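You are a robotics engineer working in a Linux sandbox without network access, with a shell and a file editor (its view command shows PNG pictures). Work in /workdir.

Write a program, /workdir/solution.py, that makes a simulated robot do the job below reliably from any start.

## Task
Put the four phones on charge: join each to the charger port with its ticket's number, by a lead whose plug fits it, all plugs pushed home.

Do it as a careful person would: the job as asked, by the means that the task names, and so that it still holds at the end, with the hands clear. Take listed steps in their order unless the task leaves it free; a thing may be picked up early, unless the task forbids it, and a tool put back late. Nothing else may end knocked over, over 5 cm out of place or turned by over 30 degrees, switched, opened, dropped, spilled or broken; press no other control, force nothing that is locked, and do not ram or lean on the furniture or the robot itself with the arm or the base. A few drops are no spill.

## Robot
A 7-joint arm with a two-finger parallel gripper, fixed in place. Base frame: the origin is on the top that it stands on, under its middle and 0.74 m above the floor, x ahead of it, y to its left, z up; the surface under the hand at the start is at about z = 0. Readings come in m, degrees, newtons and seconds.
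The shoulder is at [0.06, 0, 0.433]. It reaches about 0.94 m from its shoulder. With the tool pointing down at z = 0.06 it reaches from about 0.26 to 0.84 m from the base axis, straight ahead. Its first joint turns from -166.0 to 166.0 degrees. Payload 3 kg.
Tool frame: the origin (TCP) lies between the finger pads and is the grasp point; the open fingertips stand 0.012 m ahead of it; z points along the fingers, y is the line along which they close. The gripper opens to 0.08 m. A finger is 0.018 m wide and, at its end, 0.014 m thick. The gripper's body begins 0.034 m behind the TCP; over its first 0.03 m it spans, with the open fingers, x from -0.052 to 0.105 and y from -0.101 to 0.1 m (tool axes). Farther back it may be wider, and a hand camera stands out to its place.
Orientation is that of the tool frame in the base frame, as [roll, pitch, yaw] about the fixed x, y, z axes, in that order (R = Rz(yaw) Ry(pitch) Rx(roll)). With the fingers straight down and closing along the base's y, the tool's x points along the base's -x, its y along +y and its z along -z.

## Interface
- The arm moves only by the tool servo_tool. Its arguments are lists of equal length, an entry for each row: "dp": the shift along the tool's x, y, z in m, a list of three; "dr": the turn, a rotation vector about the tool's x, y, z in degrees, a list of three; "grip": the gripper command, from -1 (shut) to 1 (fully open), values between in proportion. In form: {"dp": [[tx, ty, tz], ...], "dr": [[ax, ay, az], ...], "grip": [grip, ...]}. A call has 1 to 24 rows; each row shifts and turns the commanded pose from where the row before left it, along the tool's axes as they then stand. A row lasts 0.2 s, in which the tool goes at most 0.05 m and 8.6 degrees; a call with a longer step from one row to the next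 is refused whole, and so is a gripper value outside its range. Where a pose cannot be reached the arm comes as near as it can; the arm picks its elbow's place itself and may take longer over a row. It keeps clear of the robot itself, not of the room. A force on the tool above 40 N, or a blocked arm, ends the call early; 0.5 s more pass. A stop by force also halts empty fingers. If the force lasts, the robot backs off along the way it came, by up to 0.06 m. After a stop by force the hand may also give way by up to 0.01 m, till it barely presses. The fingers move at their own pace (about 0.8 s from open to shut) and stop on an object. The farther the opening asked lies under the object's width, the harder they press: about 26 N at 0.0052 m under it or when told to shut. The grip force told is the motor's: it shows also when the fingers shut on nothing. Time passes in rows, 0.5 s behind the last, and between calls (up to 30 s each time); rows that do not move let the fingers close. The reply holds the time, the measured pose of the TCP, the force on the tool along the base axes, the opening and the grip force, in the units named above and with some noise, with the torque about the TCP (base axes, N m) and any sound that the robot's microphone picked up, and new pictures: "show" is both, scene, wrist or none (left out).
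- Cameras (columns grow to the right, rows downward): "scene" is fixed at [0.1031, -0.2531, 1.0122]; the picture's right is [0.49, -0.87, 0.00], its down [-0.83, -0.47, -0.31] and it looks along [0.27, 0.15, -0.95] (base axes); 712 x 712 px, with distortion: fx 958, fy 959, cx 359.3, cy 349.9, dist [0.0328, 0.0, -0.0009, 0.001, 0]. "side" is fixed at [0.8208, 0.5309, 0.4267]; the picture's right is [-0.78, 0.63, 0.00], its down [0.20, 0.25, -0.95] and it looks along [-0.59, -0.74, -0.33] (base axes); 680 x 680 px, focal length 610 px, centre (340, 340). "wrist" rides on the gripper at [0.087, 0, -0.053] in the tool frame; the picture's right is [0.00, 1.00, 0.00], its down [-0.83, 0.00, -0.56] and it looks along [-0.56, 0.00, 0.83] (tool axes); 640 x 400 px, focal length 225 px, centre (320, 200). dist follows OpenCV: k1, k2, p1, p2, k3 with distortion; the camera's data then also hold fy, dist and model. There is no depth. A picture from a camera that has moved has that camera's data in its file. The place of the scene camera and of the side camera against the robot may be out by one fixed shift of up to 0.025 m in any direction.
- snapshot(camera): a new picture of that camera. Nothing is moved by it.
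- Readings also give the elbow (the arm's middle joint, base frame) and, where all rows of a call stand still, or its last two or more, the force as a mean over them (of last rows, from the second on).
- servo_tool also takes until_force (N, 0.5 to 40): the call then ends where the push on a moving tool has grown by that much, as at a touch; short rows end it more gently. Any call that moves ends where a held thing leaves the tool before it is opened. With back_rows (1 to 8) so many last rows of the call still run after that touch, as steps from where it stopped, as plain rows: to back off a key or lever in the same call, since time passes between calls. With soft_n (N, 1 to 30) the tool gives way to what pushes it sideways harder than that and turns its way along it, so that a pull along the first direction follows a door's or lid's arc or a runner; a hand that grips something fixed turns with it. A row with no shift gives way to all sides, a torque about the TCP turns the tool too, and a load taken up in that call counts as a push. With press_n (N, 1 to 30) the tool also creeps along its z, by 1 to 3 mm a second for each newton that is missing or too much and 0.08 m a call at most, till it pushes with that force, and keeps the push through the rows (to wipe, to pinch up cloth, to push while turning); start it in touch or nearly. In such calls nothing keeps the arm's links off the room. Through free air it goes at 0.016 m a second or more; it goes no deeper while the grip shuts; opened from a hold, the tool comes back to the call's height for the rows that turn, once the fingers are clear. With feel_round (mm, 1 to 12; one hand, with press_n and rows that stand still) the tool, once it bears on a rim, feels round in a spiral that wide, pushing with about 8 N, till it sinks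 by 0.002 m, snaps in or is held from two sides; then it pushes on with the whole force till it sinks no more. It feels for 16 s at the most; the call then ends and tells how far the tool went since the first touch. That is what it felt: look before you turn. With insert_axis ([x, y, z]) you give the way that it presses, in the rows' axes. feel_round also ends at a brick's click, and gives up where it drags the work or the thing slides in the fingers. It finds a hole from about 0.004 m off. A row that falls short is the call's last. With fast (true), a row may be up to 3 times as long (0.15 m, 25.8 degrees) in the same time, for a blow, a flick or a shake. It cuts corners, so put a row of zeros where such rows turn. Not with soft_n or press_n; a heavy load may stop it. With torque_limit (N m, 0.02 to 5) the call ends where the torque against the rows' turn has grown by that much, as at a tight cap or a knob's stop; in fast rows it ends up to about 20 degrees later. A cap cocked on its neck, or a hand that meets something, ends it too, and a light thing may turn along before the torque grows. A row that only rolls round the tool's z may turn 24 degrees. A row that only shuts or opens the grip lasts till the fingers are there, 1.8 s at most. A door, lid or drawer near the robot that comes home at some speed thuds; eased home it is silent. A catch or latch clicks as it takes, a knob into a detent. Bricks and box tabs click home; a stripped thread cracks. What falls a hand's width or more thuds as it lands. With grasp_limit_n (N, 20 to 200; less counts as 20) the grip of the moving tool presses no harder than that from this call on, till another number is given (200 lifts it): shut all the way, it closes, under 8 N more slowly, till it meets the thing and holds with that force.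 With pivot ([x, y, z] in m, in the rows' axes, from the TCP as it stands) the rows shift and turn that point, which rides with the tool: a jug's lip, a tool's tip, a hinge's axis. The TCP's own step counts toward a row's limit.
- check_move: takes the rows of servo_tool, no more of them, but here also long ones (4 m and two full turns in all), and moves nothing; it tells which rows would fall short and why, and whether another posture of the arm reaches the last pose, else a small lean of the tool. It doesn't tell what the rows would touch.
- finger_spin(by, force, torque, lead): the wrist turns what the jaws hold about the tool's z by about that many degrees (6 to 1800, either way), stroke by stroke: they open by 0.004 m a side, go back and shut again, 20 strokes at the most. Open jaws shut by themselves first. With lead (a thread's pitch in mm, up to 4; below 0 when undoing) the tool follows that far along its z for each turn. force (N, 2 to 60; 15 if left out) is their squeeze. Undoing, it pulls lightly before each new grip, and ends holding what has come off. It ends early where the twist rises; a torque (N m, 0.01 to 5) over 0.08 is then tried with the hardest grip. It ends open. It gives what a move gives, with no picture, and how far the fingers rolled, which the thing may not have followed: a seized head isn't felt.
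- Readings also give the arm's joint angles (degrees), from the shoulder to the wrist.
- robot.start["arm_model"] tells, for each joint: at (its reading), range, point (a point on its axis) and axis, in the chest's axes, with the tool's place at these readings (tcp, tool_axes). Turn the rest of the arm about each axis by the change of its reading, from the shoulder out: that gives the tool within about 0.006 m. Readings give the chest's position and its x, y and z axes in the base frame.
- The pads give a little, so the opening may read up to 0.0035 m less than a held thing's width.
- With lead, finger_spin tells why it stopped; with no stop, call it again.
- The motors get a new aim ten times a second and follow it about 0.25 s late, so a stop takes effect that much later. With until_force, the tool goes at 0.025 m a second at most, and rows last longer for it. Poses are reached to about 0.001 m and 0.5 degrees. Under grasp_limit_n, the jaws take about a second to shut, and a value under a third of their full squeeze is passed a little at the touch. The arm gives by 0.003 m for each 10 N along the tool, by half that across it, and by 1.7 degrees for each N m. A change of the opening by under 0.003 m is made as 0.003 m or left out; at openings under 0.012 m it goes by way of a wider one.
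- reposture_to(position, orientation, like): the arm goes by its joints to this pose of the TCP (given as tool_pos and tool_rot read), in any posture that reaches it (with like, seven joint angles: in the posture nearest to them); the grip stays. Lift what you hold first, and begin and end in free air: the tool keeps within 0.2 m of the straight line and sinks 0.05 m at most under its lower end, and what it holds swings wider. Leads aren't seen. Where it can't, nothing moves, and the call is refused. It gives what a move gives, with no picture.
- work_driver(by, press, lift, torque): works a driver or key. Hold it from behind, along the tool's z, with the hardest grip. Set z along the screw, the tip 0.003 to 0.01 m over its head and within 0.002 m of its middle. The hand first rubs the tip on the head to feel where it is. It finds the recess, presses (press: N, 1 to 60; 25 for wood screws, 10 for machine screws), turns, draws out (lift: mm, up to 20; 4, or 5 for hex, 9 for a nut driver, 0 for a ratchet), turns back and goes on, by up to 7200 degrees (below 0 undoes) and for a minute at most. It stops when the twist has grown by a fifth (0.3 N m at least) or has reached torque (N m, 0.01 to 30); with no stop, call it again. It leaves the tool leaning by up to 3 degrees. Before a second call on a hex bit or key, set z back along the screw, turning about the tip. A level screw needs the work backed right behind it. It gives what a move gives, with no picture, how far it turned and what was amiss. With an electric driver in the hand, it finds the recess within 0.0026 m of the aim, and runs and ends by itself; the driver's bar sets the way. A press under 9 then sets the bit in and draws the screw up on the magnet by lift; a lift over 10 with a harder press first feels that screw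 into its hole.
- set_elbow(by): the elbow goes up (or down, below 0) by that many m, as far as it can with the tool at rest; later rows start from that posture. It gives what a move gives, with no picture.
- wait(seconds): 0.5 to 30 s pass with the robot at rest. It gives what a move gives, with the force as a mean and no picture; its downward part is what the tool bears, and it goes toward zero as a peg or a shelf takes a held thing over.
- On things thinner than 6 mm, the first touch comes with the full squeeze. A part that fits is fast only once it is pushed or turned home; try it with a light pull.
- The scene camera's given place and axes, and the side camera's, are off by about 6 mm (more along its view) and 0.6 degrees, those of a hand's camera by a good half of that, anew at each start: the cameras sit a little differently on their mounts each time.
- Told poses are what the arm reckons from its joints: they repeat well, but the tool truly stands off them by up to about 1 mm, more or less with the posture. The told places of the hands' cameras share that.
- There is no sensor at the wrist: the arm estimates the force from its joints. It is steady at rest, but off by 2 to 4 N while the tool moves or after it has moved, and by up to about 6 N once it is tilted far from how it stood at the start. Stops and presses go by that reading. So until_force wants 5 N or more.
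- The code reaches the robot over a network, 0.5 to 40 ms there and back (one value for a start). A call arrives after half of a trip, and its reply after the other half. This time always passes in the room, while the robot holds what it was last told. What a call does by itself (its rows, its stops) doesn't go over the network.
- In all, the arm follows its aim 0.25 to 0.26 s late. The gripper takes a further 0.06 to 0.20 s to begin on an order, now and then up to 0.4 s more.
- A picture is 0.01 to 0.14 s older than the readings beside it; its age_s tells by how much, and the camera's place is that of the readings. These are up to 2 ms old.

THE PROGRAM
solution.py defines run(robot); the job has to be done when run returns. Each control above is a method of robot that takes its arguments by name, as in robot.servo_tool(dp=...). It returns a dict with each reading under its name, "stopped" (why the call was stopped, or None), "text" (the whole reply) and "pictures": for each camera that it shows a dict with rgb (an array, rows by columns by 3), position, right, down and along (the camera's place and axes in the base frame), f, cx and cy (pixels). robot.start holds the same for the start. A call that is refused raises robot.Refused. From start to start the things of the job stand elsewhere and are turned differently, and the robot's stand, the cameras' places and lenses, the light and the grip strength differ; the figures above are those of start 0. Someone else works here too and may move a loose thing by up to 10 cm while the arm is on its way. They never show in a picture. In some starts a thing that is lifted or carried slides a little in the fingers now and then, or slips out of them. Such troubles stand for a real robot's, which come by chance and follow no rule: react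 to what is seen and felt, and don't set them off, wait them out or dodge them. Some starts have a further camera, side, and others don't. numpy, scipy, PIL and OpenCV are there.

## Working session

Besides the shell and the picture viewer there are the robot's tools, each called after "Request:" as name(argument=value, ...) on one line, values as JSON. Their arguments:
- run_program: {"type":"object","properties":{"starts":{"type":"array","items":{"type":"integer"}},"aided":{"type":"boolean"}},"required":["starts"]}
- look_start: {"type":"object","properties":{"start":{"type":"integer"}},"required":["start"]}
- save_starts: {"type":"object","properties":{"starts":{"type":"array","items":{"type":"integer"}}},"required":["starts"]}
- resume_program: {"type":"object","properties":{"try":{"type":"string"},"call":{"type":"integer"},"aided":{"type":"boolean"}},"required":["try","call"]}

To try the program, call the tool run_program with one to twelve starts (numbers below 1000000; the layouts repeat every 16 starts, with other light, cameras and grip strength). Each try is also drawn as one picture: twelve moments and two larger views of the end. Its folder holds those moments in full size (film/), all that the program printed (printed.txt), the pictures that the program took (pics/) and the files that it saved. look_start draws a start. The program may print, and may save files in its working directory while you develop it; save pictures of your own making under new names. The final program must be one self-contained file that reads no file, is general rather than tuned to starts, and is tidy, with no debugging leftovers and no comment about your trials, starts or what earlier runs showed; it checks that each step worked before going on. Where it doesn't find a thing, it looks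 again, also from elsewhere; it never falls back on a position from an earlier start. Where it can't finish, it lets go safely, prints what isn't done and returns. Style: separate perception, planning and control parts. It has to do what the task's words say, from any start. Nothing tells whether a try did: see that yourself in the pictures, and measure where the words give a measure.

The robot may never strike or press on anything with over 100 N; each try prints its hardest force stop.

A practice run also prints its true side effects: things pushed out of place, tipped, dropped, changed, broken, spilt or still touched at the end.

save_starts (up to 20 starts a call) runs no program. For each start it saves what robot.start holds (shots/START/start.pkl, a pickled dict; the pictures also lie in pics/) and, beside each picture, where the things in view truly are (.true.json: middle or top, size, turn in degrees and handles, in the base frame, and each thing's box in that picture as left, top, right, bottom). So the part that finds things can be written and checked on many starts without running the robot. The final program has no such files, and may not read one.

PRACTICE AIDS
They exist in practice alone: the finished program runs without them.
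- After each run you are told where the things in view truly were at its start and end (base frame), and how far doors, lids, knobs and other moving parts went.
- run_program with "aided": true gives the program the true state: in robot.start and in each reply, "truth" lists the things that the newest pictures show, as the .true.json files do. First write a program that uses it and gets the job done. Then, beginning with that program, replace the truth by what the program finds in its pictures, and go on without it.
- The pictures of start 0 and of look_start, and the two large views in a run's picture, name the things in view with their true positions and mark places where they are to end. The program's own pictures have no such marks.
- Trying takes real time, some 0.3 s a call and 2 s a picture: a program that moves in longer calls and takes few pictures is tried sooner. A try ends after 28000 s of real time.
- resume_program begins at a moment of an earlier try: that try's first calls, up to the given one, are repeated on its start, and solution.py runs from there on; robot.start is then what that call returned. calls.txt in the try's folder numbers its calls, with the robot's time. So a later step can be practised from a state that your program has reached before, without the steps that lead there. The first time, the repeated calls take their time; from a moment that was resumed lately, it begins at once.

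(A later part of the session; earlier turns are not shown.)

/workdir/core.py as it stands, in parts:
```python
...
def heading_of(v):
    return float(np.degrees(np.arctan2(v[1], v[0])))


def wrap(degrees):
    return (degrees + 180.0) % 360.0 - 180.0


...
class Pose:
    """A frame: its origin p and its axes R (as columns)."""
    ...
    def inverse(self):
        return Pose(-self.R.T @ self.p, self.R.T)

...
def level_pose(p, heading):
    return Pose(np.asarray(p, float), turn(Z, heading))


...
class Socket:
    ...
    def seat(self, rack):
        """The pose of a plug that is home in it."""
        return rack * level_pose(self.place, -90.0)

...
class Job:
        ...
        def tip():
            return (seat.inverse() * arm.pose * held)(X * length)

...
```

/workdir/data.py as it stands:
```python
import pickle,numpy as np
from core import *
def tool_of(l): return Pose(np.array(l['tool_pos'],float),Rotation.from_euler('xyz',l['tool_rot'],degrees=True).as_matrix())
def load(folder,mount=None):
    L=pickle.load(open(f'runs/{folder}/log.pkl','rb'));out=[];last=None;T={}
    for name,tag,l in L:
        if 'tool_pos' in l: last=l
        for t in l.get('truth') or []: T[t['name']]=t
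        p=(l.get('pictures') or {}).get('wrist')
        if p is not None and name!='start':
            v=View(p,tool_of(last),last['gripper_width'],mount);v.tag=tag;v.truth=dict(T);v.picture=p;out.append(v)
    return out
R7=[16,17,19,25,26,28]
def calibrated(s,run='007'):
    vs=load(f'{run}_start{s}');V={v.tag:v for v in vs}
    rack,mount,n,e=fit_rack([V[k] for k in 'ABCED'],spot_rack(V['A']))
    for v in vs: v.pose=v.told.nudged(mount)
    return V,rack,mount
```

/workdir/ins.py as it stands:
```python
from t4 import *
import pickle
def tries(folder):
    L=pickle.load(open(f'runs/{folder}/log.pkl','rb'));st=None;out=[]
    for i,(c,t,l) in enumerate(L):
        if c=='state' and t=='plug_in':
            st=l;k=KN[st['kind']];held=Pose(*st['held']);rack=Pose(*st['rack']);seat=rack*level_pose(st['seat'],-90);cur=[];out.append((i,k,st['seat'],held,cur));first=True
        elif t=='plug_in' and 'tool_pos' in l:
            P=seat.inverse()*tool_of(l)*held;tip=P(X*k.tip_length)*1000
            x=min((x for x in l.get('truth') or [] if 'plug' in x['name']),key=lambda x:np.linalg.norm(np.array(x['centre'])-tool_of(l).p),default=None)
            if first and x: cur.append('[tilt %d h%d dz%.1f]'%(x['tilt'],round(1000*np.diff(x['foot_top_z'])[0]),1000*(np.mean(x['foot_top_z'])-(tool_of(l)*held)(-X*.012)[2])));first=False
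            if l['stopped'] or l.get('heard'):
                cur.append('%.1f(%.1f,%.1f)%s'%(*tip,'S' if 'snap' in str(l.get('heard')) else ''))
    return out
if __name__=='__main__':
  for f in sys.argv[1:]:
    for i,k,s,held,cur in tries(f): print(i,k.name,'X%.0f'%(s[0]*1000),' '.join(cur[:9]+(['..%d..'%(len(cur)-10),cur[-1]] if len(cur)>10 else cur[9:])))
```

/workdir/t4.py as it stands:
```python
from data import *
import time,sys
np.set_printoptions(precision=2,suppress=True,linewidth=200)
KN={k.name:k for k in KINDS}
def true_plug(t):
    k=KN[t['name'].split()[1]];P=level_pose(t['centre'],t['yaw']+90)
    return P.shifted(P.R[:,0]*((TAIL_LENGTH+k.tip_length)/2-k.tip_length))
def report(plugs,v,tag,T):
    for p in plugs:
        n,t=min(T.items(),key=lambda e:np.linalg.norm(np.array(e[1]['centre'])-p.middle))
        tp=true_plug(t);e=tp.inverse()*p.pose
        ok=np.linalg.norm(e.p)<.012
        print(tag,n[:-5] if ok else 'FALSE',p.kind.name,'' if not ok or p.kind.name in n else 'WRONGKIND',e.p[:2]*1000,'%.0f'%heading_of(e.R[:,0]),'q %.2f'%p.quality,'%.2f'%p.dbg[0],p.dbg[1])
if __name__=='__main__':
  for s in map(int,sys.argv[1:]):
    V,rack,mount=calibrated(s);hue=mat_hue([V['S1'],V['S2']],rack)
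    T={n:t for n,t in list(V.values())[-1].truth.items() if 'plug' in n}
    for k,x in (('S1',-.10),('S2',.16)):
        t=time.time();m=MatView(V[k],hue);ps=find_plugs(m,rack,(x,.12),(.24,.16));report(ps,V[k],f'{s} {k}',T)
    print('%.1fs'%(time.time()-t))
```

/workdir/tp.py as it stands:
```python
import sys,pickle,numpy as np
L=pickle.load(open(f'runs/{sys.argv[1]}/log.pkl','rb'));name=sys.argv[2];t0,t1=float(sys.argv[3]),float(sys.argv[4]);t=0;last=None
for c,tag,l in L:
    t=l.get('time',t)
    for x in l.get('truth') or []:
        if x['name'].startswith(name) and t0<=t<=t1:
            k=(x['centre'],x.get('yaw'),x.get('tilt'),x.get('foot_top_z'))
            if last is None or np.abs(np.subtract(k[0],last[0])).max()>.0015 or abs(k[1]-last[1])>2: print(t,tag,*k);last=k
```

Request:
run_program(starts=[128,105,104,109,99,106,101,96,114,116,118,123], aided=true)

```text
start 128: the program ran to its end; ended at 511 s after 410 calls; force stops 1, the hardest at 40 N; side effects: none; picture: runs/027_start128/film.png
truly, at the start (base frame, m): black charging lead middle [0.655, -0.286, 0.002]; black wide plug middle [0.534, -0.306, 0.004], turned 112.0 degrees; black round plug middle [0.553, -0.359, 0.004], turned 112.0 degrees; white charging lead middle [0.533, -0.089, 0.003]; white wide plug middle [0.467, -0.193, 0.004], turned 159.0 degrees; white flat plug middle [0.52, -0.21, 0.004], turned 159.0 degrees; grey charging lead middle [0.528, -0.054, 0.003]; grey wide plug middle [0.434, -0.148, 0.005], turned 122.0 degrees; grey round plug middle [0.416, -0.084, 0.004], turned 130.0 degrees; orange charging lead middle [0.289, 0.096, 0.002]; orange wide plug middle [0.265, -0.024, 0.004], turned 155.0 degrees; orange flat plug middle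 [0.214, 0.001, 0.004], turned 155.0 degrees
truly, at the end (base frame, m): black charging lead middle [0.479, -0.177, 0.018]; black wide plug middle [0.38, -0.244, 0.039], turned 135.0 degrees; black round plug middle [0.426, -0.293, 0.035], turned 135.0 degrees; white charging lead middle [0.466, -0.184, 0.017]; white wide plug middle [0.332, -0.195, 0.039], turned 135.0 degrees; white flat plug middle [0.484, -0.346, 0.035], turned 135.0 degrees; grey charging lead middle [0.38, -0.083, 0.017]; grey wide plug middle [0.308, -0.172, 0.039], turned 135.0 degrees; grey round plug middle [0.259, -0.127, 0.035], turned 135.0 degrees; orange charging lead middle [0.357, -0.069, 0.017]; orange wide plug middle [0.356, -0.219, 0.039], turned 135.0 degrees; orange flat plug middle [0.205, -0.068, 0.035], turned 135.0 degrees; black customer phone middle [0.426, -0.404, 0.035], turned 135.0 degrees; blue customer phone middle [0.38, -0.339, 0.035], turned 135.0 degrees; red customer phone middle [0.213, -0.172, 0.035], turned 135.0 degrees
All four phones are joined to their ports.

start 105: the program ran to its end; ended at 712 s after 604 calls; force stops 0; side effects: none; picture: runs/027_start105/film.png
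truly, at the start (base frame, m): black charging lead middle [0.668, 0.078, 0.002]; black wide plug middle [0.704, -0.04, 0.004], turned -150.0 degrees; black round plug middle [0.753, -0.014, 0.004], turned -150.0 degrees; white charging lead middle [0.471, 0.14, 0.002]; white wide plug middle [0.461, 0.018, 0.004], turned -173.0 degrees; white flat plug middle [0.516, 0.027, 0.004], turned -171.0 degrees; grey charging lead middle [0.446, 0.144, 0.002]; grey wide plug middle [0.416, 0.025, 0.004], turned 154.0 degrees; grey round plug middle [0.365, 0.048, 0.004], turned 153.0 degrees; orange charging lead middle [0.204, 0.097, 0.002]; orange wide plug middle [0.231, -0.023, 0.004], turned 179.0 degrees; orange flat plug middle [0.175, -0.021, 0.004], turned 179.0 degrees
truly, at the end (base frame, m): black charging lead middle [0.513, 0.063, 0.018]; black wide plug middle [0.491, -0.053, 0.039], turned -180.0 degrees; black round plug middle [0.558, -0.056, 0.035], turned -180.0 degrees; white charging lead middle [0.525, 0.054, 0.016]; white wide plug middle [0.422, -0.053, 0.038], turned -177.0 degrees; white flat plug middle [0.637, -0.053, 0.035], turned -180.0 degrees; grey charging lead middle [0.378, 0.06, 0.016]; grey wide plug middle [0.389, -0.053, 0.039], turned 180.0 degrees; grey round plug middle [0.322, -0.056, 0.035], turned -180.0 degrees; orange charging lead middle [0.345, 0.054, 0.018]; orange wide plug middle [0.457, -0.053, 0.039], turned -179.0 degrees; orange flat plug middle [0.243, -0.053, 0.035], turned -180.0 degrees; black customer phone middle [0.637, -0.134, 0.035], turned -180.0 degrees; blue customer phone middle [0.559, -0.121, 0.035], turned -180.0 degrees; red customer phone middle [0.322, -0.121, 0.035], turned 180.0 degrees
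All four phones are joined to their ports.

start 104: the program ran to its end; ended at 445 s after 368 calls; force stops 0; side effects: none; picture: runs/027_start104/film.png
truly, at the start (base frame, m): black charging lead middle [0.611, -0.215, 0.002]; black wide plug middle [0.535, -0.311, 0.004], turned 155.0 degrees; black round plug middle [0.584, -0.338, 0.004], turned 155.0 degrees; white charging lead middle [0.54, -0.105, 0.002]; white wide plug middle [0.417, -0.109, 0.004], turned 105.0 degrees; white flat plug middle [0.433, -0.163, 0.004], turned 105.0 degrees; grey charging lead middle [0.408, 0.044, 0.002]; grey wide plug middle [0.378, -0.075, 0.004], turned 152.0 degrees; grey round plug middle [0.327, -0.051, 0.004], turned 152.0 degrees; orange charging lead middle [0.271, 0.149, 0.002]; orange wide plug middle [0.246, 0.028, 0.004], turned 155.0 degrees; orange flat plug middle [0.196, 0.053, 0.004], turned 155.0 degrees; red customer phone middle [0.213, -0.172, 0.035], turned 135.0 degrees
truly, at the end (base frame, m): black charging lead middle [0.487, -0.185, 0.017]; black wide plug middle [0.38, -0.244, 0.039], turned 135.0 degrees; black round plug middle [0.426, -0.293, 0.035], turned 135.0 degrees; white charging lead middle [0.482, -0.193, 0.018]; white wide plug middle [0.332, -0.196, 0.039], turned 135.0 degrees; white flat plug middle [0.484, -0.346, 0.035], turned 135.0 degrees; grey charging lead middle [0.367, -0.065, 0.016]; grey wide plug middle [0.308, -0.171, 0.039], turned 135.0 degrees; grey round plug middle [0.259, -0.126, 0.035], turned 135.0 degrees; orange charging lead middle [0.357, -0.068, 0.019]; orange wide plug middle [0.356, -0.22, 0.039], turned 135.0 degrees; orange flat plug middle [0.206, -0.068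, 0.035], turned 135.0 degrees; black customer phone middle [0.426, -0.404, 0.035], turned 135.0 degrees; blue customer phone middle [0.379, -0.339, 0.035], turned 135.0 degrees; red customer phone middle [0.213, -0.172, 0.035], turned 135.0 degrees
All four phones are joined to their ports.

start 109: the program ran to its end; ended at 501 s after 423 calls; force stops 0; side effects: none; picture: runs/027_start109/film.png
truly, at the start (base frame, m): black charging lead middle [0.637, 0.441, 0.0]; black wide plug middle [0.602, 0.323, 0.004], turned 176.0 degrees; black round plug middle [0.658, 0.317, 0.004], turned 176.0 degrees; white charging lead middle [0.489, 0.313, 0.002]; white wide plug middle [0.516, 0.193, 0.004], turned -154.0 degrees; white flat plug middle [0.565, 0.219, 0.004], turned -154.0 degrees; grey charging lead middle [0.449, 0.357, 0.003]; grey wide plug middle [0.442, 0.235, 0.004], turned 166.0 degrees; grey round plug middle [0.386, 0.247, 0.004], turned 165.0 degrees; orange charging lead middle [0.123, 0.293, 0.002]; orange wide plug middle [0.216, 0.212, 0.004], turned -144.0 degrees; orange flat plug middle [0.169, 0.18, 0.004], turned -144.0 degrees
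truly, at the end (base frame, m): black charging lead middle [0.512, 0.263, 0.018]; black wide plug middle [0.491, 0.147, 0.039], turned -180.0 degrees; black round plug middle [0.557, 0.144, 0.035], turned -180.0 degrees; white charging lead middle [0.528, 0.254, 0.017]; white wide plug middle [0.423, 0.147, 0.039], turned 180.0 degrees; white flat plug middle [0.637, 0.147, 0.035], turned -180.0 degrees; grey charging lead middle [0.356, 0.264, 0.016]; grey wide plug middle [0.389, 0.147, 0.039], turned 180.0 degrees; grey round plug middle [0.321, 0.144, 0.035], turned 180.0 degrees; orange charging lead middle [0.351, 0.254, 0.019]; orange wide plug middle [0.457, 0.147, 0.039], turned -180.0 degrees; orange flat plug middle [0.243, 0.147, 0.035], turned 180.0 degrees; black customer phone middle [0.637, 0.066, 0.035], turned -180.0 degrees; blue customer phone middle [0.558, 0.079, 0.035], turned -180.0 degrees; red customer phone middle [0.321, 0.079, 0.035], turned -180.0 degrees
All four phones are joined to their ports.

start 99: the program ran to its end; ended at 645 s after 536 calls; force stops 1, the hardest at 40 N; side effects: none; picture: runs/027_start99/film.png
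truly, at the start (base frame, m): black charging lead middle [0.617, 0.203, 0.002]; black wide plug middle [0.661, 0.088, 0.004], turned -146.0 degrees; black round plug middle [0.709, 0.117, 0.004], turned -146.0 degrees; white charging lead middle [0.429, 0.323, 0.002]; white wide plug middle [0.406, 0.202, 0.004], turned -177.0 degrees; white flat plug middle [0.462, 0.206, 0.004], turned -177.0 degrees; grey charging lead middle [0.327, 0.284, 0.003]; grey wide plug middle [0.304, 0.163, 0.004], turned 156.0 degrees; grey round plug middle [0.252, 0.184, 0.004], turned 156.0 degrees; orange charging lead middle [0.32, 0.349, 0.002]; orange wide plug middle [0.302, 0.227, 0.004], turned 158.0 degrees; orange flat plug middle [0.25, 0.249, 0.004], turned 158.0 degrees; blue customer phone middle [0.508, 0.029, 0.035], turned 180.0 degrees; black customer phone middle [0.587, 0.016, 0.035], turned 180.0 degrees; red customer phone middle [0.272, 0.029, 0.035], turned 180.0 degrees; white customer phone middle [0.193, 0.016, 0.035], turned 180.0 degrees
truly, at the end (base frame, m): black charging lead middle [0.463, 0.212, 0.018]; black wide plug middle [0.441, 0.097, 0.04], turned -180.0 degrees; black round plug middle [0.508, 0.094, 0.035], turned 180.0 degrees; white charging lead middle [0.473, 0.202, 0.017]; white wide plug middle [0.373, 0.097, 0.039], turned 180.0 degrees; white flat plug middle [0.587, 0.097, 0.035], turned 180.0 degrees; grey charging lead middle [0.319, 0.205, 0.022]; grey wide plug middle [0.339, 0.097, 0.039], turned 180.0 degrees; grey round plug middle [0.272, 0.094, 0.035], turned 76.0 degrees; orange charging lead middle [0.311, 0.202, 0.016]; orange wide plug middle [0.407, 0.097, 0.039], turned -180.0 degrees; orange flat plug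 middle [0.194, 0.097, 0.035], turned 179.0 degrees; black customer phone middle [0.587, 0.016, 0.035], turned 180.0 degrees; blue customer phone middle [0.508, 0.029, 0.035], turned 180.0 degrees; red customer phone middle [0.272, 0.029, 0.035], turned 180.0 degrees
All four phones are joined to their ports.

start 106: the program ran to its end; ended at 523 s after 446 calls; force stops 0; side effects: none; picture: runs/027_start106/film.png
truly, at the start (base frame, m): black charging lead middle [0.578, -0.152, 0.002]; black wide plug middle [0.529, -0.265, 0.005], turned 170.0 degrees; black round plug middle [0.584, -0.278, 0.004], turned 170.0 degrees; white charging lead middle [0.531, -0.183, 0.003]; white wide plug middle [0.432, -0.242, 0.004], turned 144.0 degrees; white flat plug middle [0.464, -0.292, 0.004], turned 135.0 degrees; grey charging lead middle [0.363, -0.079, 0.003]; grey wide plug middle [0.256, -0.137, 0.004], turned 105.0 degrees; grey round plug middle [0.239, -0.084, 0.004], turned 105.0 degrees; orange charging lead middle [0.451, 0.051, -0.002]; orange wide plug middle [0.375, -0.045, 0.004], turned 129.0 degrees; orange flat plug middle [0.341, 0.0, 0.004], turned 129.0 degrees
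truly, at the end (base frame, m): black charging lead middle [0.453, -0.221, 0.017]; black wide plug middle [0.345, -0.279, 0.039], turned 135.0 degrees; black round plug middle [0.391, -0.329, 0.035], turned 135.0 degrees; white charging lead middle [0.447, -0.229, 0.017]; white wide plug middle [0.297, -0.231, 0.039], turned 135.0 degrees; white flat plug middle [0.449, -0.381, 0.035], turned 135.0 degrees; grey charging lead middle [0.343, -0.115, 0.017]; grey wide plug middle [0.273, -0.207, 0.039], turned 135.0 degrees; grey round plug middle [0.223, -0.161, 0.035], turned 135.0 degrees; orange charging lead middle [0.315, -0.097, 0.019]; orange wide plug middle [0.321, -0.254, 0.039], turned 136.0 degrees; orange flat plug middle [0.171, -0.103, 0.035], turned 135.0 degrees; black customer phone middle [0.391, -0.439, 0.035], turned 135.0 degrees; blue customer phone middle [0.345, -0.375, 0.035], turned 135.0 degrees; red customer phone middle [0.177, -0.207, 0.035], turned 135.0 degrees
All four phones are joined to their ports.

start 101: the program ran to its end; ended at 385 s after 352 calls; force stops 2, the hardest at 40 N; side effects: none; picture: runs/027_start101/film.png
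truly, at the start (base frame, m): black charging lead middle [0.558, 0.118, 0.003]; black wide plug middle [0.584, -0.002, 0.004], turned -155.0 degrees; black round plug middle [0.635, 0.02, 0.004], turned -154.0 degrees; white charging lead middle [0.526, 0.15, 0.003]; white wide plug middle [0.438, 0.068, 0.004], turned 152.0 degrees; white flat plug middle [0.488, 0.031, 0.004], turned 146.0 degrees; grey charging lead middle [0.287, 0.101, 0.002]; grey wide plug middle [0.313, -0.018, 0.004], turned 178.0 degrees; grey round plug middle [0.257, -0.022, 0.004], turned 179.0 degrees; orange charging lead middle [0.275, 0.161, 0.003]; orange wide plug middle [0.3, 0.042, 0.004], turned -175.0 degrees; orange flat plug middle [0.245, 0.042, 0.004], turned 178.0 degrees; red customer phone middle [0.322, -0.121, 0.035], turned 180.0 degrees; blue customer phone middle [0.558, -0.121, 0.035], turned 180.0 degrees
truly, at the end (base frame, m): black charging lead middle [0.53, 0.058, 0.017]; black wide plug middle [0.491, -0.053, 0.039], turned 180.0 degrees; black round plug middle [0.558, -0.056, 0.035], turned -180.0 degrees; white charging lead middle [0.504, 0.042, 0.02]; white wide plug middle [0.423, -0.053, 0.039], turned -180.0 degrees; white flat plug middle [0.636, -0.052, 0.034], turned -178.0 degrees; grey charging lead middle [0.356, 0.063, 0.016]; grey wide plug middle [0.389, -0.053, 0.039], turned 180.0 degrees; grey round plug middle [0.322, -0.056, 0.035], turned 180.0 degrees; orange charging lead middle [0.35, 0.055, 0.019]; orange wide plug middle [0.457, -0.053, 0.039], turned -180.0 degrees; orange flat plug middle [0.243, -0.052, 0.035], turned -180.0 degrees; black customer phone middle [0.637, -0.134, 0.035], turned -180.0 degrees; blue customer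 phone middle [0.558, -0.121, 0.035], turned 180.0 degrees; red customer phone middle [0.322, -0.121, 0.035], turned 180.0 degrees
All four phones are joined to their ports.

start 96: the program ran to its end; ended at 427 s after 366 calls; force stops 0; side effects: none; picture: runs/027_start96/film.png
truly, at the start (base frame, m): black charging lead middle [0.655, -0.286, 0.002]; black wide plug middle [0.534, -0.306, 0.004], turned 112.0 degrees; black round plug middle [0.553, -0.359, 0.004], turned 112.0 degrees; white charging lead middle [0.533, -0.089, 0.003]; white wide plug middle [0.467, -0.193, 0.004], turned 159.0 degrees; white flat plug middle [0.52, -0.21, 0.004], turned 159.0 degrees; grey charging lead middle [0.528, -0.054, 0.003]; grey wide plug middle [0.434, -0.148, 0.005], turned 122.0 degrees; grey round plug middle [0.416, -0.084, 0.004], turned 130.0 degrees; orange charging lead middle [0.289, 0.096, 0.002]; orange wide plug middle [0.265, -0.024, 0.004], turned 155.0 degrees; orange flat plug middle [0.214, 0.001, 0.004], turned 155.0 degrees
truly, at the end (base frame, m): black charging lead middle [0.478, -0.176, 0.018]; black wide plug middle [0.38, -0.243, 0.038], turned 135.0 degrees; black round plug middle [0.425, -0.292, 0.035], turned 135.0 degrees; white charging lead middle [0.465, -0.183, 0.017]; white wide plug middle [0.332, -0.195, 0.039], turned 135.0 degrees; white flat plug middle [0.484, -0.346, 0.035], turned 135.0 degrees; grey charging lead middle [0.379, -0.082, 0.017]; grey wide plug middle [0.308, -0.171, 0.038], turned 135.0 degrees; grey round plug middle [0.258, -0.126, 0.035], turned 135.0 degrees; orange charging lead middle [0.357, -0.067, 0.019]; orange wide plug middle [0.356, -0.219, 0.039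], turned 135.0 degrees; orange flat plug middle [0.205, -0.068, 0.035], turned 135.0 degrees; black customer phone middle [0.426, -0.404, 0.035], turned 135.0 degrees; blue customer phone middle [0.379, -0.339, 0.035], turned 135.0 degrees; red customer phone middle [0.213, -0.172, 0.035], turned 135.0 degrees
All four phones are joined to their ports.

start 114: the program ran to its end; ended at 417 s after 349 calls; force stops 1, the hardest at 40 N; side effects: none; picture: runs/027_start114/film.png
truly, at the start (base frame, m): black charging lead middle [0.661, -0.332, 0.002]; black wide plug middle [0.538, -0.338, 0.004], turned 106.0 degrees; black round plug middle [0.551, -0.392, 0.004], turned 106.0 degrees; white charging lead middle [0.547, -0.267, 0.002]; white wide plug middle [0.434, -0.314, 0.004], turned 126.0 degrees; white flat plug middle [0.468, -0.358, 0.004], turned 126.0 degrees; grey charging lead middle [0.479, -0.164, 0.002]; grey wide plug middle [0.376, -0.232, 0.004], turned 110.0 degrees; grey round plug middle [0.354, -0.18, 0.004], turned 110.0 degrees; orange charging lead middle [0.398, -0.01, 0.002]; orange wide plug middle [0.294, -0.075, 0.004], turned 109.0 degrees; orange flat plug middle [0.277, -0.021, 0.004], turned 109.0 degrees
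truly, at the end (base frame, m): black charging lead middle [0.444, -0.284, 0.017]; black wide plug middle [0.345, -0.35, 0.039], turned 135.0 degrees; black round plug middle [0.39, -0.399, 0.035], turned 135.0 degrees; white charging lead middle [0.447, -0.299, 0.018]; white wide plug middle [0.297, -0.302, 0.039], turned 135.0 degrees; white flat plug middle [0.449, -0.452, 0.035], turned 135.0 degrees; grey charging lead middle [0.345, -0.188, 0.017]; grey wide plug middle [0.273, -0.278, 0.038], turned 135.0 degrees; grey round plug middle [0.223, -0.232, 0.035], turned 135.0 degrees; orange charging lead middle [0.316, -0.169, 0.019]; orange wide plug middle [0.321, -0.326, 0.039], turned 135.0 degrees; orange flat plug middle [0.17, -0.174, 0.035], turned 135.0 degrees; black customer phone middle [0.391, -0.51, 0.035], turned 135.0 degrees; blue customer phone middle [0.344, -0.445, 0.035], turned 135.0 degrees; red customer phone middle [0.177, -0.278, 0.035], turned 135.0 degrees
All four phones are joined to their ports.

start 116: the program ran to its end; ended at 367 s after 324 calls; force stops 0; side effects: none; picture: runs/027_start116/film.png
truly, at the start (base frame, m): black charging lead middle [0.697, 0.353, 0.002]; black wide plug middle [0.662, 0.235, 0.004], turned 176.0 degrees; black round plug middle [0.717, 0.229, 0.004], turned 176.0 degrees; white charging lead middle [0.508, 0.368, 0.002]; white wide plug middle [0.481, 0.248, 0.004], turned -179.0 degrees; white flat plug middle [0.537, 0.25, 0.004], turned -179.0 degrees; grey charging lead middle [0.324, 0.321, 0.002]; grey wide plug middle [0.371, 0.207, 0.004], turned -171.0 degrees; grey round plug middle [0.316, 0.196, 0.004], turned -171.0 degrees; orange charging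 lead middle [0.194, 0.396, 0.002]; orange wide plug middle [0.256, 0.29, 0.004], turned -163.0 degrees; orange flat plug middle [0.202, 0.274, 0.004], turned -163.0 degrees; blue customer phone middle [0.558, 0.079, 0.035], turned 180.0 degrees; black customer phone middle [0.637, 0.066, 0.035], turned 180.0 degrees; red customer phone middle [0.322, 0.079, 0.035], turned 180.0 degrees; white customer phone middle [0.243, 0.066, 0.035], turned 180.0 degrees
truly, at the end (base frame, m): black charging lead middle [0.512, 0.263, 0.018]; black wide plug middle [0.491, 0.146, 0.039], turned -180.0 degrees; black round plug middle [0.558, 0.144, 0.035], turned -180.0 degrees; white charging lead middle [0.528, 0.254, 0.017]; white wide plug middle [0.423, 0.147, 0.039], turned 180.0 degrees; white flat plug middle [0.637, 0.147, 0.035], turned -180.0 degrees; grey charging lead middle [0.367, 0.263, 0.017]; grey wide plug middle [0.389, 0.147, 0.039], turned 180.0 degrees; grey round plug middle [0.322, 0.144, 0.035], turned 180.0 degrees; orange charging lead middle [0.347, 0.255, 0.019]; orange wide plug middle [0.457, 0.147, 0.039], turned -180.0 degrees; orange flat plug middle [0.242, 0.147, 0.035], turned -180.0 degrees; black customer phone middle [0.637, 0.066, 0.035], turned -180.0 degrees; blue customer phone middle [0.558, 0.079, 0.035], turned -180.0 degrees; red customer phone middle [0.322, 0.079, 0.035], turned 180.0 degrees
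All four phones are joined to their ports.

start 118: the program ran to its end; ended at 484 s after 382 calls; force stops 1, the hardest at 40 N; side effects: none; picture: runs/027_start118/film.png
truly, at the start (base frame, m): black charging lead middle [0.52, 0.319, 0.004]; black wide plug middle [0.545, 0.19, 0.005], turned -153.0 degrees; black round plug middle [0.597, 0.229, 0.004], turned -161.0 degrees; white charging lead middle [0.495, 0.286, 0.003]; white wide plug middle [0.402, 0.205, 0.004], turned 146.0 degrees; white flat plug middle [0.448, 0.174, 0.004], turned 145.0 degrees; grey charging lead middle [0.318, 0.304, 0.002]; grey wide plug middle [0.344, 0.184, 0.004], turned 179.0 degrees; grey round plug middle [0.288, 0.183, 0.004], turned 179.0 degrees; orange charging lead middle [0.153, 0.356, 0.002]; orange wide plug middle [0.213, 0.248, 0.004], turned -164.0 degrees; orange flat plug middle [0.159, 0.234, 0.004], turned -164.0 degrees; blue customer phone middle [0.508, 0.029, 0.035], turned 180.0 degrees; black customer phone middle [0.587, 0.016, 0.035], turned 180.0 degrees; red customer phone middle [0.272, 0.029, 0.035], turned 180.0 degrees
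truly, at the end (base frame, m): black charging lead middle [0.458, 0.212, 0.017]; black wide plug middle [0.441, 0.097, 0.039], turned -180.0 degrees; black round plug middle [0.508, 0.094, 0.035], turned 180.0 degrees; white charging lead middle [0.479, 0.204, 0.018]; white wide plug middle [0.373, 0.097, 0.039], turned 180.0 degrees; white flat plug middle [0.587, 0.097, 0.035], turned -180.0 degrees; grey charging lead middle [0.324, 0.212, 0.017]; grey wide plug middle [0.339, 0.097, 0.039], turned 180.0 degrees; grey round plug middle [0.272, 0.094, 0.035], turned 180.0 degrees; orange charging lead middle [0.29, 0.203, 0.019]; orange wide plug middle [0.407, 0.097, 0.039], turned -180.0 degrees; orange flat plug middle [0.194, 0.097, 0.035], turned 180.0 degrees; black customer phone middle [0.586, 0.016, 0.035], turned 180.0 degrees; blue customer phone middle [0.508, 0.029, 0.035], turned -180.0 degrees; red customer phone middle [0.272, 0.029, 0.035], turned 180.0 degrees
All four phones are joined to their ports.

start 123: the program ran to its end; ended at 420 s after 343 calls; force stops 0; side effects: none; picture: runs/027_start123/film.png
truly, at the start (base frame, m): black charging lead middle [0.612, 0.351, 0.002]; black wide plug middle [0.596, 0.229, 0.004], turned -175.0 degrees; black round plug middle [0.652, 0.232, 0.004], turned -175.0 degrees; white charging lead middle [0.506, 0.277, 0.002]; white wide plug middle [0.466, 0.16, 0.004], turned 174.0 degrees; white flat plug middle [0.522, 0.156, 0.004], turned 174.0 degrees; grey charging lead middle [0.414, 0.316, 0.002]; grey wide plug middle [0.404, 0.193, 0.004], turned 162.0 degrees; grey round plug middle [0.35, 0.208, 0.004], turned 162.0 degrees; orange charging lead middle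 [0.24, 0.366, 0.002]; orange wide plug middle [0.254, 0.244, 0.004], turned 173.0 degrees; orange flat plug middle [0.198, 0.251, 0.004], turned 173.0 degrees
truly, at the end (base frame, m): black charging lead middle [0.462, 0.213, 0.018]; black wide plug middle [0.441, 0.097, 0.039], turned -180.0 degrees; black round plug middle [0.508, 0.094, 0.035], turned -180.0 degrees; white charging lead middle [0.478, 0.204, 0.017]; white wide plug middle [0.373, 0.097, 0.039], turned 180.0 degrees; white flat plug middle [0.587, 0.097, 0.035], turned -180.0 degrees; grey charging lead middle [0.324, 0.212, 0.017]; grey wide plug middle [0.339, 0.097, 0.039], turned 180.0 degrees; grey round plug middle [0.272, 0.094, 0.035], turned -180.0 degrees; orange charging lead middle [0.295, 0.204, 0.018]; orange wide plug middle [0.407, 0.097, 0.039], turned -180.0 degrees; orange flat plug middle [0.194, 0.097, 0.035], turned 180.0 degrees; black customer phone middle [0.587, 0.016, 0.035], turned -180.0 degrees; blue customer phone middle [0.508, 0.029, 0.035], turned 180.0 degrees; red customer phone middle [0.272, 0.029, 0.035], turned -180.0 degrees
All four phones are joined to their ports.
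```

```bash
cd /workdir; export OMP_NUM_THREADS=1; python3 ins.py 027_start105; python3 tp.py 027_start105 'white wide' 0 800 | tail -12; echo; python3 ins.py 027_start101; python3 tp.py 027_start101 'white flat' 0 800 | tail -8; python3 sm.py 027_start105 027_start99 027_start128| cut -c1-200
```

```text
30 wide X-51 [tilt 91 h9 dz-0.2] 0.3(3.6,-0.2) 3.3(-0.4,0.1) 6.8(-0.5,0.1)S 9.2(-0.2,-0.3)
55 wide X-17 [tilt 91 h9 dz0.0] 0.4(4.1,-0.2) 1.7(-0.2,0.2) 9.4(-0.4,0.1)S
95 wide X17 [tilt 88 h11 dz-1.1] 1.0(2.6,-0.3) 1.0(-0.4,0.1) 0.9(-0.1,-0.3) 1.3(0.2,1.4) 1.1(0.4,0.3) 1.3(0.4,-0.6) 2.9(-0.4,-0.9) 3.0(-0.3,-0.9) ..26.. 1.6(-0.8,-0.8)
182 wide X17 [tilt 88 h10 dz0.7] 1.7(3.8,0.1) 1.3(0.6,0.3) 3.1(0.1,0.3) 4.5(-0.1,0.3) 7.9(-0.0,0.4)S 10.8(-0.1,-0.2)
252 flat X197 [tilt 90 h9 dz-1.3] 1.9(2.6,-0.2) 4.6(-0.1,0.2) 8.3(-0.5,0.4)S
270 flat X-198 [tilt 91 h9 dz-0.4] -1.5(3.0,0.1) 1.2(0.1,-0.2) 4.8(-0.1,-0.4)S
294 round X-118 [tilt 90 h9 dz0.2] 0.2(3.6,0.0) 9.6(-0.4,-0.3) 14.1(-0.0,-0.1)S
319 flat X197 [tilt 90 h8 dz-1.1] 0.8(3.0,-0.6) 3.3(-0.1,0.2) 7.4(0.2,0.4)S
343 wide X51 [tilt 91 h10 dz0.1] -1.6(3.1,-0.8) -0.5(0.1,-0.2) -0.1(-0.4,-0.0) -0.9(0.4,-0.2) -1.0(-0.6,0.4) -0.7(-0.6,-0.8) -0.9(0.3,0.7) -0.8(0.4,-0.8) ..16.. -1.9(-1.8,0.4)
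413 wide X51 [tilt 90 h9 dz-0.1] -0.2(3.5,-0.3) 1.6(0.3,0.2) 8.8(0.1,0.2)S
435 round X118 [tilt 90 h9 dz-0.2] 1.8(3.2,-0.5) 10.8(-0.3,0.4) 16.2(0.1,0.3)S
0.0  [0.461, 0.018, 0.004] -173.0 90 [0.0, 0.008]
41.1 take [0.462, 0.02, 0.004] -173.0 90 [0.0, 0.008]
83.8 advance [0.46, 0.035, 0.044] -173.0 90 [0.04, 0.049]
85.3 carry [0.423, 0.009, 0.051] -179.0 90 [0.047, 0.055]
86.3 carry [0.423, -0.016, 0.051] -179.0 91 [0.047, 0.056]
88.0 plug_in [0.427, -0.037, 0.038] -179.0 91 [0.034, 0.043]
90.3 plug_in [0.428, -0.045, 0.038] -179.0 90 [0.034, 0.043]
91.2 plug_in [0.424, -0.042, 0.038] -179.0 90 [0.034, 0.043]
93.1 plug_in [0.423, -0.046, 0.039] -179.0 91 [0.034, 0.043]
95.4 plug_in [0.423, -0.054, 0.039] -180.0 91 [0.034, 0.043]
242.8 plug_in [0.421, -0.053, 0.038] -174.0 94 [0.032, 0.044]
596.2 plug_in [0.422, -0.053, 0.038] -177.0 93 [0.033, 0.043]

30 wide X-17 [tilt 90 h9 dz-0.2] -0.5(3.6,-0.0) 1.8(0.8,0.9) 8.8(0.4,0.5)S
54 wide X-51 [tilt 90 h8 dz-0.4] 0.1(3.2,-0.1) 3.0(0.3,0.0) 9.2(0.0,0.3)S
78 wide X17 [tilt 90 h9 dz0.1] -0.1(3.1,-0.4) 1.8(0.2,-0.1) 8.9(0.2,0.0)S
102 round X-118 [tilt 90 h9 dz0.1] -1.5(3.5,0.3) 7.7(0.1,-0.1) 12.6(-0.2,-0.1)S
127 flat X197 [tilt 90 h8 dz-1.0] 1.3(3.6,-0.6) 3.8(0.5,-0.3) 7.7(0.4,0.0)S
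145 flat X-197 [tilt 92 h9 dz-0.0] -0.4(3.6,-0.6) 2.0(-0.1,-0.5) 6.3(0.1,-0.3)S
187 flat X198 [tilt 90 h8 dz-1.7] 1.0(3.0,-0.2) 2.8(0.0,-0.0) 7.8(-0.2,0.1)S
211 wide X51 [tilt 90 h9 dz-0.5] 3.2(3.4,0.3) 6.0(0.2,0.0) 12.0(0.2,-0.1)S
233 round X118 [tilt 90 h8 dz-0.5] 0.7(3.9,-0.7) 2.1(0.6,-0.2) 14.7(0.4,0.3)S
298.8 carry [0.637, -0.014, 0.051] 180.0 90 [0.047, 0.055]
300.5 plug_in [0.641, -0.038, 0.033] 180.0 90 [0.029, 0.037]
303.2 plug_in [0.64, -0.046, 0.034] 180.0 90 [0.03, 0.038]
304.1 plug_in [0.637, -0.043, 0.033] 180.0 90 [0.03, 0.037]
306.1 plug_in [0.637, -0.048, 0.034] 180.0 93 [0.029, 0.039]
308.5 plug_in [0.637, -0.053, 0.034] -180.0 93 [0.029, 0.039]
325.6 touch_mat [0.637, -0.052, 0.034] 180.0 95 [0.028, 0.039]
328.6 touch_mat [0.637, -0.052, 0.034] -180.0 95 [0.028, 0.039]
== 027_start105
 roll_for [phone 2] = -22.0000
29 t19 wide[11, -4]: (0.4163, 0.0267 -117,q0.97) take[20,h-117,at -17]=0.0007 in=True
65 t61 wide[14, -6]: (0.4622, 0.0221 -83,q0.98) take[20,h-83,at -17]=0.0009 in=True
100 t100 wide[11, -13]: (0.2309, -0.0213 -91,q0.98) TOW take[6,h-132,along 6]=0.0009
121 t144 wide[11, -13]: untwist (0.2554, 0.0091 -128,q0.99) take[8,h-128,at -16]=0.0010 in=False LAY_DOWN
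216 t264 wide[11, -13]: (0.4433, 0.1253 -55,q0.98) FLATTEN
225 t277 wide[11, -13]: (0.4438, 0.1249 -54,q0.98) take[8,h-54,at -16]=0.0009 in=True
264 t314 flat[11, -13]: (0.1776, -0.0211 -135,q0.97) TOW take[25,h-139,along 8]=None
285 t343 flat[11, -13]: untwist (0.178, -0.0216 -137,q0.97) TOW take[25,h-139,along 10]=None
307 t368 flat[11, -13]: untwist (0.1785, -0.0226 -142,q0.97) TOW take[25,h-141,along 8]=0.0008
332 t404 flat[11, -13]: untwist (0.276, -0.001 -123,q0.98) take[8,h-123,at -16]=0.0010 in=True
365 t440 flat[11, -13]: out roll 4.5 of -12..8 in=True
392 t466 round[11, -4]: (0.3437, 0.0272 -105,q0.95) take[8,h-105,at -16]=0.0011 in=True untwist
420 t510 flat[14, -6]: (0.5227, 0.0413 -94,q0.98) take[8,h-94,at -16]=0.0008 in=True
453 t546 wide[6, -4]: (0.7046, -0.0383 -60,q0.98) take[8,h-60,at -34]=0.0000 in=False LAY_DOWN
534 t644 wide[6, -4]: (0.4806, 0.024 -114,q0.98) FLATTEN=False take[20,h-114,at -17]=0.0007 in=True
566 t672 round[6, -4]: (0.7518, -0.0101 -46,q0.98) take[8,h-60,at -16]=0.0007 in=True review=True
== 027_start99
 roll_for [phone 2] = -38.0000
32 t19 wide[14, -6]: (0.4064, 0.203 -87,q0.96) take[8,h-87,at -16]=0.0011 in=True
67 t65 wide[12, -4]: (0.3037, 0.1637 -114,q0.97) take[8,h-114,at -16]=0.0011 in=True
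102 t102 wide[10, -13]: (0.3015, 0.2275 -112,q0.97) take[8,h-112,at -16]=0.0010 in=True
137 t140 flat[10, -13]: (0.2496, 0.2481 -112,q0.98) take[8,h-112,at -16]=0.0009 in=True
169 t179 flat[10, -13]: out in=True untwist
194 t210 flat[14, -6]: (0.4715, 0.1777 -38,q0.95) take[8,h-66,at -16]=0.0009 in=True
229 t247 round[12, -4]: (0.2302, 0.1542 -88,q0.90) TOW TOW take[6,h-105,along 14]=-0.0001
255 t294 round[12, -4]: (0.2218, 0.1922 178,q0.86) take[8,h-2,at -3M]=0.0000 LAY_DOWN
274 t326 round[12, -4]: untwist (0.2336, 0.1893 157,q0.88) take[8,h-9,at 9M]=0.0000 LAY_DOWN
292 t354 round[12, -4]: (0.2681, 0.3181 -116,q0.96) !!FORCE(300 touch_mat) take[8,h-116,at -16]=0.0009 !!SOUND(316 plug_in pop) in=True untwist review=True
334 t414 wide[6, -4]: (0.6606, 0.0888 -56,q0.98) take[8,h-98,at -34M]=None
344 t424 wide[6, -4]: (0.661, 0.0885 -56,q0.98) TOW take[6,h-57,along 6]=0.0000
364 t460 wide[6, -4]: (0.5436, 0.1415 -56,q0.98) TOW TOW take[6,h-122,along 26]=0.0000
392 t496 wide[6, -4]: (0.5272, 0.1932 -54,q0.94) TOW TOW take[6,h-83,along 22]=0.0000
419 t539 wide[6, -4]: (0.421, 0.2821 -7,q0.95) take[8,h-21,at -16]=0.0011 in=True
454 t573 round[6, -4]: (0.5468, 0.2523 -41,q0.97) take[8,h-41,at -16]=0.0006 in=True review=False
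496 t614 flat[14, -6]: out in=True review=True
== 027_start128
 roll_for [phone 2] = -22.0000
29 t20 wide[14, -6]: (0.4687, -0.1929 -112,q0.97)
32 t35 wide[11, -4]: PARK(round,[11, -4]) (0.4196, -0.0827 -140,q0.97) take[8,h-140,at -16]=0.0009 LAY_DOWN
49 t60 wide[11, -4]: (0.4351, -0.1495 -151,q0.98) take[8,h-151,at -16]=0.0010 in=True untwist
86 t93 round[11, -4]: (0.3377, -0.072 -135,q0.92) take[8,h-135,at -16]=0.0010 in=True untwist
114 t140 wide[14, -6]: (0.4666, -0.194 -92,q0.97) take[8,h-92,at -16]=0.0012 in=True
150 t185 wide[10, -12]: (0.2661, -0.024 -115,q0.99) !!FORCE(158 touch_mat) take[8,h-115,at -16]=0.0008 in=True
187 t232 flat[10, -12]: (0.2172, -0.0047 -172,q0.99) take[8,h-144,at -34M]=None
199 t258 flat[10, -12]: untwist (0.219, -0.0141 -169,q0.98) TOW take[6,h-174,along 6]=0.0005
221 t294 flat[10, -12]: untwist (0.2833, -0.0484 -169,q0.99) take[8,h177,at -16]=0.0009 in=True
276 t358 flat[10, -12]: out in=True untwist
305 t396 wide[7, -5]: (0.535, -0.3065 -158,q0.98) take[8,h-158,at -16]=0.0015 in=True
340 t433 flat[14, -6]: (0.5221, -0.2113 -107,q0.98) take[8,h-107,at -16]=0.0011 in=True
372 t471 round[7, -5]: (0.5527, -0.3564 -98,q0.98) take[8,h-98,at -16]=0.0010 in=True review=True
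```

```bash
cd /workdir; export OMP_NUM_THREADS=1; cat > ins2.py <<'E'
from t4 import *
import pickle
def tries(folder):
    L=pickle.load(open(f'runs/{folder}/log.pkl','rb'));out=[]
    for i,(c,t,l) in enumerate(L):
        if c=='state' and t=='plug_in':
            k=KN[l['kind']];held=Pose(*l['held']);seat=Pose(*l['rack'])*level_pose(l['seat'],-90);cur=[];out.append((k,l['seat'],held,cur));first=True;was=False
        elif t=='plug_in' and 'tool_pos' in l:
            P=seat.inverse()*tool_of(l)*held;tip=P(X*k.tip_length)*1000;roll=-np.degrees(Rotation.from_matrix(P.R).as_rotvec()[0])
            x=min((x for x in l.get('truth') or [] if 'plug' in x['name']),key=lambda x:np.linalg.norm(np.array(x['centre'])-tool_of(l).p),default=None)
            if first and x: cur.append('t%.0f [tilt %d yaw %.0f h%d dz%.1f]'%(l['time'],x['tilt'],wrap(x['yaw']+90-heading_of(seat.R[:,0])),round(1000*np.diff(x['foot_top_z'])[0]),1000*(np.mean(x['foot_top_z'])-(tool_of(l)*held)(-X*.012)[2])));first=False
            if l['stopped'] or l.get('heard'):
                h='h%d'%round(1000*np.diff(x['foot_top_z'])[0]) if x else ''
                cur.append('>%.1f%s'%(tip[0],'S' if 'snap' in str(l.get('heard')) else '') if was else '%.1f(%.1f,%.1f r%.0f %s)'%(*tip,roll,h))
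            was=bool(l['stopped'])
    return out
if __name__=='__main__':
  for f in sys.argv[1:]:
    for k,s,held,cur in tries(f):
        if len(cur)>6 or not any('S' in c for c in cur): print(f[4:],k.name,'X%.0f'%(s[0]*1000),'relief' if held.inverse().p[0]<-.026 else 'body',' '.join(cur))
E
python3 ins2.py $(cd runs; ls -d 027*); grep -n "pop" runs/027_start99/log.txt | cut -c1-200
```

```text
start104 flat X-196 relief t286 [tilt 92 yaw 0 h10 dz-1.1] 0.8(3.3,0.4 r0 h9) 1.1(-0.3,0.1 r0 h10) 0.7(0.5,-0.2 r-0 h10) 0.6(0.2,1.4 r-0 h10) 0.8(0.2,-0.5 r0 h10) 1.1(-0.5,-0.6 r0 h10) 0.7(-0.6,1.2 r0 h11) 0.8(0.3,-0.8 r0 h11) 0.6(4.3,0.9 r0 h10) 0.6(1.2,0.5 r0 h10) 0.7(0.5,-1.5 r0 h10) 3.3(-1.3,0.3 r0 h9) >7.0S
start105 wide X17 body t169 [tilt 88 yaw -0 h11 dz-1.1] 1.0(2.6,-0.3 r0 h10) 1.0(-0.4,0.1 r0 h11) 0.9(-0.1,-0.3 r0 h11) 1.3(0.2,1.4 r-0 h9) 1.1(0.4,0.3 r-0 h10) 1.3(0.4,-0.6 r0 h12) 2.9(-0.4,-0.9 r0 h13) >3.0 2.6(-0.5,-0.9 r-4 h14) >2.7 1.2(2.4,-1.7 r4 h14) 3.2(-0.4,-0.8 r4 h14) >3.1 1.0(-0.5,-0.9 r-8 h14) 2.6(-0.4,-1.0 r-8 h14) >2.8 2.6(-0.5,-1.0 r8 h15) >2.6 2.9(-0.1,-1.1 r0 h12) >5.0 >5.1 2.3(-0.5,-1.0 r-12 h16) >2.5 2.2(-0.5,-1.1 r12 h16) >2.4 1.0(3.1,-1.0 r-4 h14) 2.6(-0.2,-1.0 r-4 h14) >2.8 2.8(-0.4,-1.1 r4 h14) >2.8 1.5(0.0,-1.0 r-16 h16) 1.8(-0.7,-1.1 r-16 h16) 1.7(-0.3,-0.8 r-16 h16) 1.7(-0.1,-0.9 r-16 h16) 1.6(-0.8,-0.8 r-16 h17)
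start105 wide X17 body t296 [tilt 88 yaw -0 h10 dz0.7] 1.7(3.8,0.1 r0 h11) 1.3(0.6,0.3 r0 h11) 3.1(0.1,0.3 r0 h11) >4.5 >7.9S >10.8
start105 wide X51 relief t569 [tilt 91 yaw 1 h10 dz0.1] -1.6(3.1,-0.8 r0 h12) -0.5(0.1,-0.2 r0 h12) >-0.1 -0.9(0.4,-0.2 r-4 h13) -1.0(-0.6,0.4 r-4 h13) -0.7(-0.6,-0.8 r-4 h13) -0.9(0.3,0.7 r-4 h13) -0.8(0.4,-0.8 r-4 h13) -1.5(-0.2,1.2 r-4 h14) -1.7(2.6,-0.1 r-4 h14) -1.1(-0.7,-0.3 r-4 h13) -0.8(-0.6,-1.2 r-4 h14) -1.7(1.2,0.3 r-4 h14) -0.8(0.4,-1.8 r-4 h15) -1.5(0.1,1.6 r-4 h15) -1.8(-0.7,1.4 r-4 h15) -1.6(1.0,-0.4 r-4 h15) -1.6(2.3,0.4 r-4 h15) -1.6(-1.0,0.1 r-4 h15) -1.8(0.7,1.5 r-4 h15) -1.0(-0.1,-2.1 r-4 h15) -1.8(-0.5,2.6 r-4 h15) -1.6(1.6,-1.4 r-4 h15) -0.9(-0.9,-1.4 r-4 h14) -1.9(-1.8,0.4 r-4 h14)
start106 flat X197 body t502 [tilt 90 yaw 0 h7 dz0.0] -2.1(3.6,0.4 r-0 h7) 2.2(-0.6,0.3 r0 h8) >4.6
start109 round X-118 body t107 [tilt 90 yaw 0 h9 dz-0.2] 2.0(2.2,-0.0 r0 h9) 8.8(0.5,0.1 r-0 h8) >13.9S >14.2 >-0.6 8.9(0.6,-0.2 r-0 h9) >14.7S >15.0
start109 flat X197 body t342 [tilt 91 yaw 0 h9 dz-1.6] -0.3(3.3,0.6 r-3 h10) 0.1(-0.4,0.0 r-3 h11) 0.4(0.1,-0.0 r-4 h11) 0.2(0.1,1.3 r-4 h10) 0.0(-0.1,-0.5 r-4 h12) 1.7(0.5,-0.5 r-4 h12) >2.6 >6.7S
start109 flat X-197 relief t380 [tilt 92 yaw 1 h10 dz-0.4] -2.2(3.3,-0.7 r-9 h9) -2.2(0.0,-0.4 r-9 h9) -2.5(-0.3,0.7 r-8 h8) -1.4(1.0,0.4 r-9 h8) -1.4(0.3,-0.7 r-8 h10) -2.6(-0.5,-0.6 r-8 h9) -2.4(0.2,1.4 r-9 h9) -2.2(-1.0,0.4 r-9 h10) -2.6(3.7,-1.9 r-9 h9) -2.5(0.4,-2.0 r-9 h9) -1.8(0.3,0.1 r-8 h9) -2.5(-0.2,-2.0 r-8 h9) -2.5(-0.1,1.3 r-8 h8) -0.7(1.5,-1.2 r-8 h10) >2.2S >3.9
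start128 flat X198 body t318 [tilt 83 yaw 0 h12 dz1.1] -1.5(3.6,-0.0 r-0 h12) -1.0(-0.6,-0.4 r-0 h10) -0.9(0.3,-0.1 r0 h10) -1.1(0.4,0.5 r0 h10) -0.7(-0.2,-1.1 r0 h9) -1.4(-0.6,0.7 r0 h9) -1.1(0.8,-0.9 r-0 h9) -1.3(0.8,1.7 r-0 h9) -1.3(2.8,1.7 r0 h9) -1.0(-0.8,1.3 r0 h8) -1.3(0.8,0.0 r0 h9) -0.4(-0.4,-1.8 r0 h8) 1.0(-1.4,-1.1 r0 h9) >5.3S
start99 round X-118 body t373 [tilt 86 yaw -89 h13 dz1.1] 0.2(4.2,0.0 r0 h13) 7.5(0.3,0.3 r0 h13) >8.8 >9.8 >12.2S >-4.7 9.6(0.4,0.1 r-0 h12) >14.2S
133:174 draw_out t 185.6 [0.591, 0.1478, 0.0396] [141.4, -7.9, -83.7] F [2.2, -0.1, -1.0] w 0.0045 pop 
271:316 plug_in t 385.0 [0.2721, 0.1205, 0.0454] [-179.9, -8.0, -89.8] F [0.7, -0.9, -1.0] w 0.0076 pop 
441:501 draw_out t 620.2 [0.5869, 0.1469, 0.0411] [-179.8, -10.0, -90.3] F [1.0, -0.9, -0.9] w 0.0041 pop 
```

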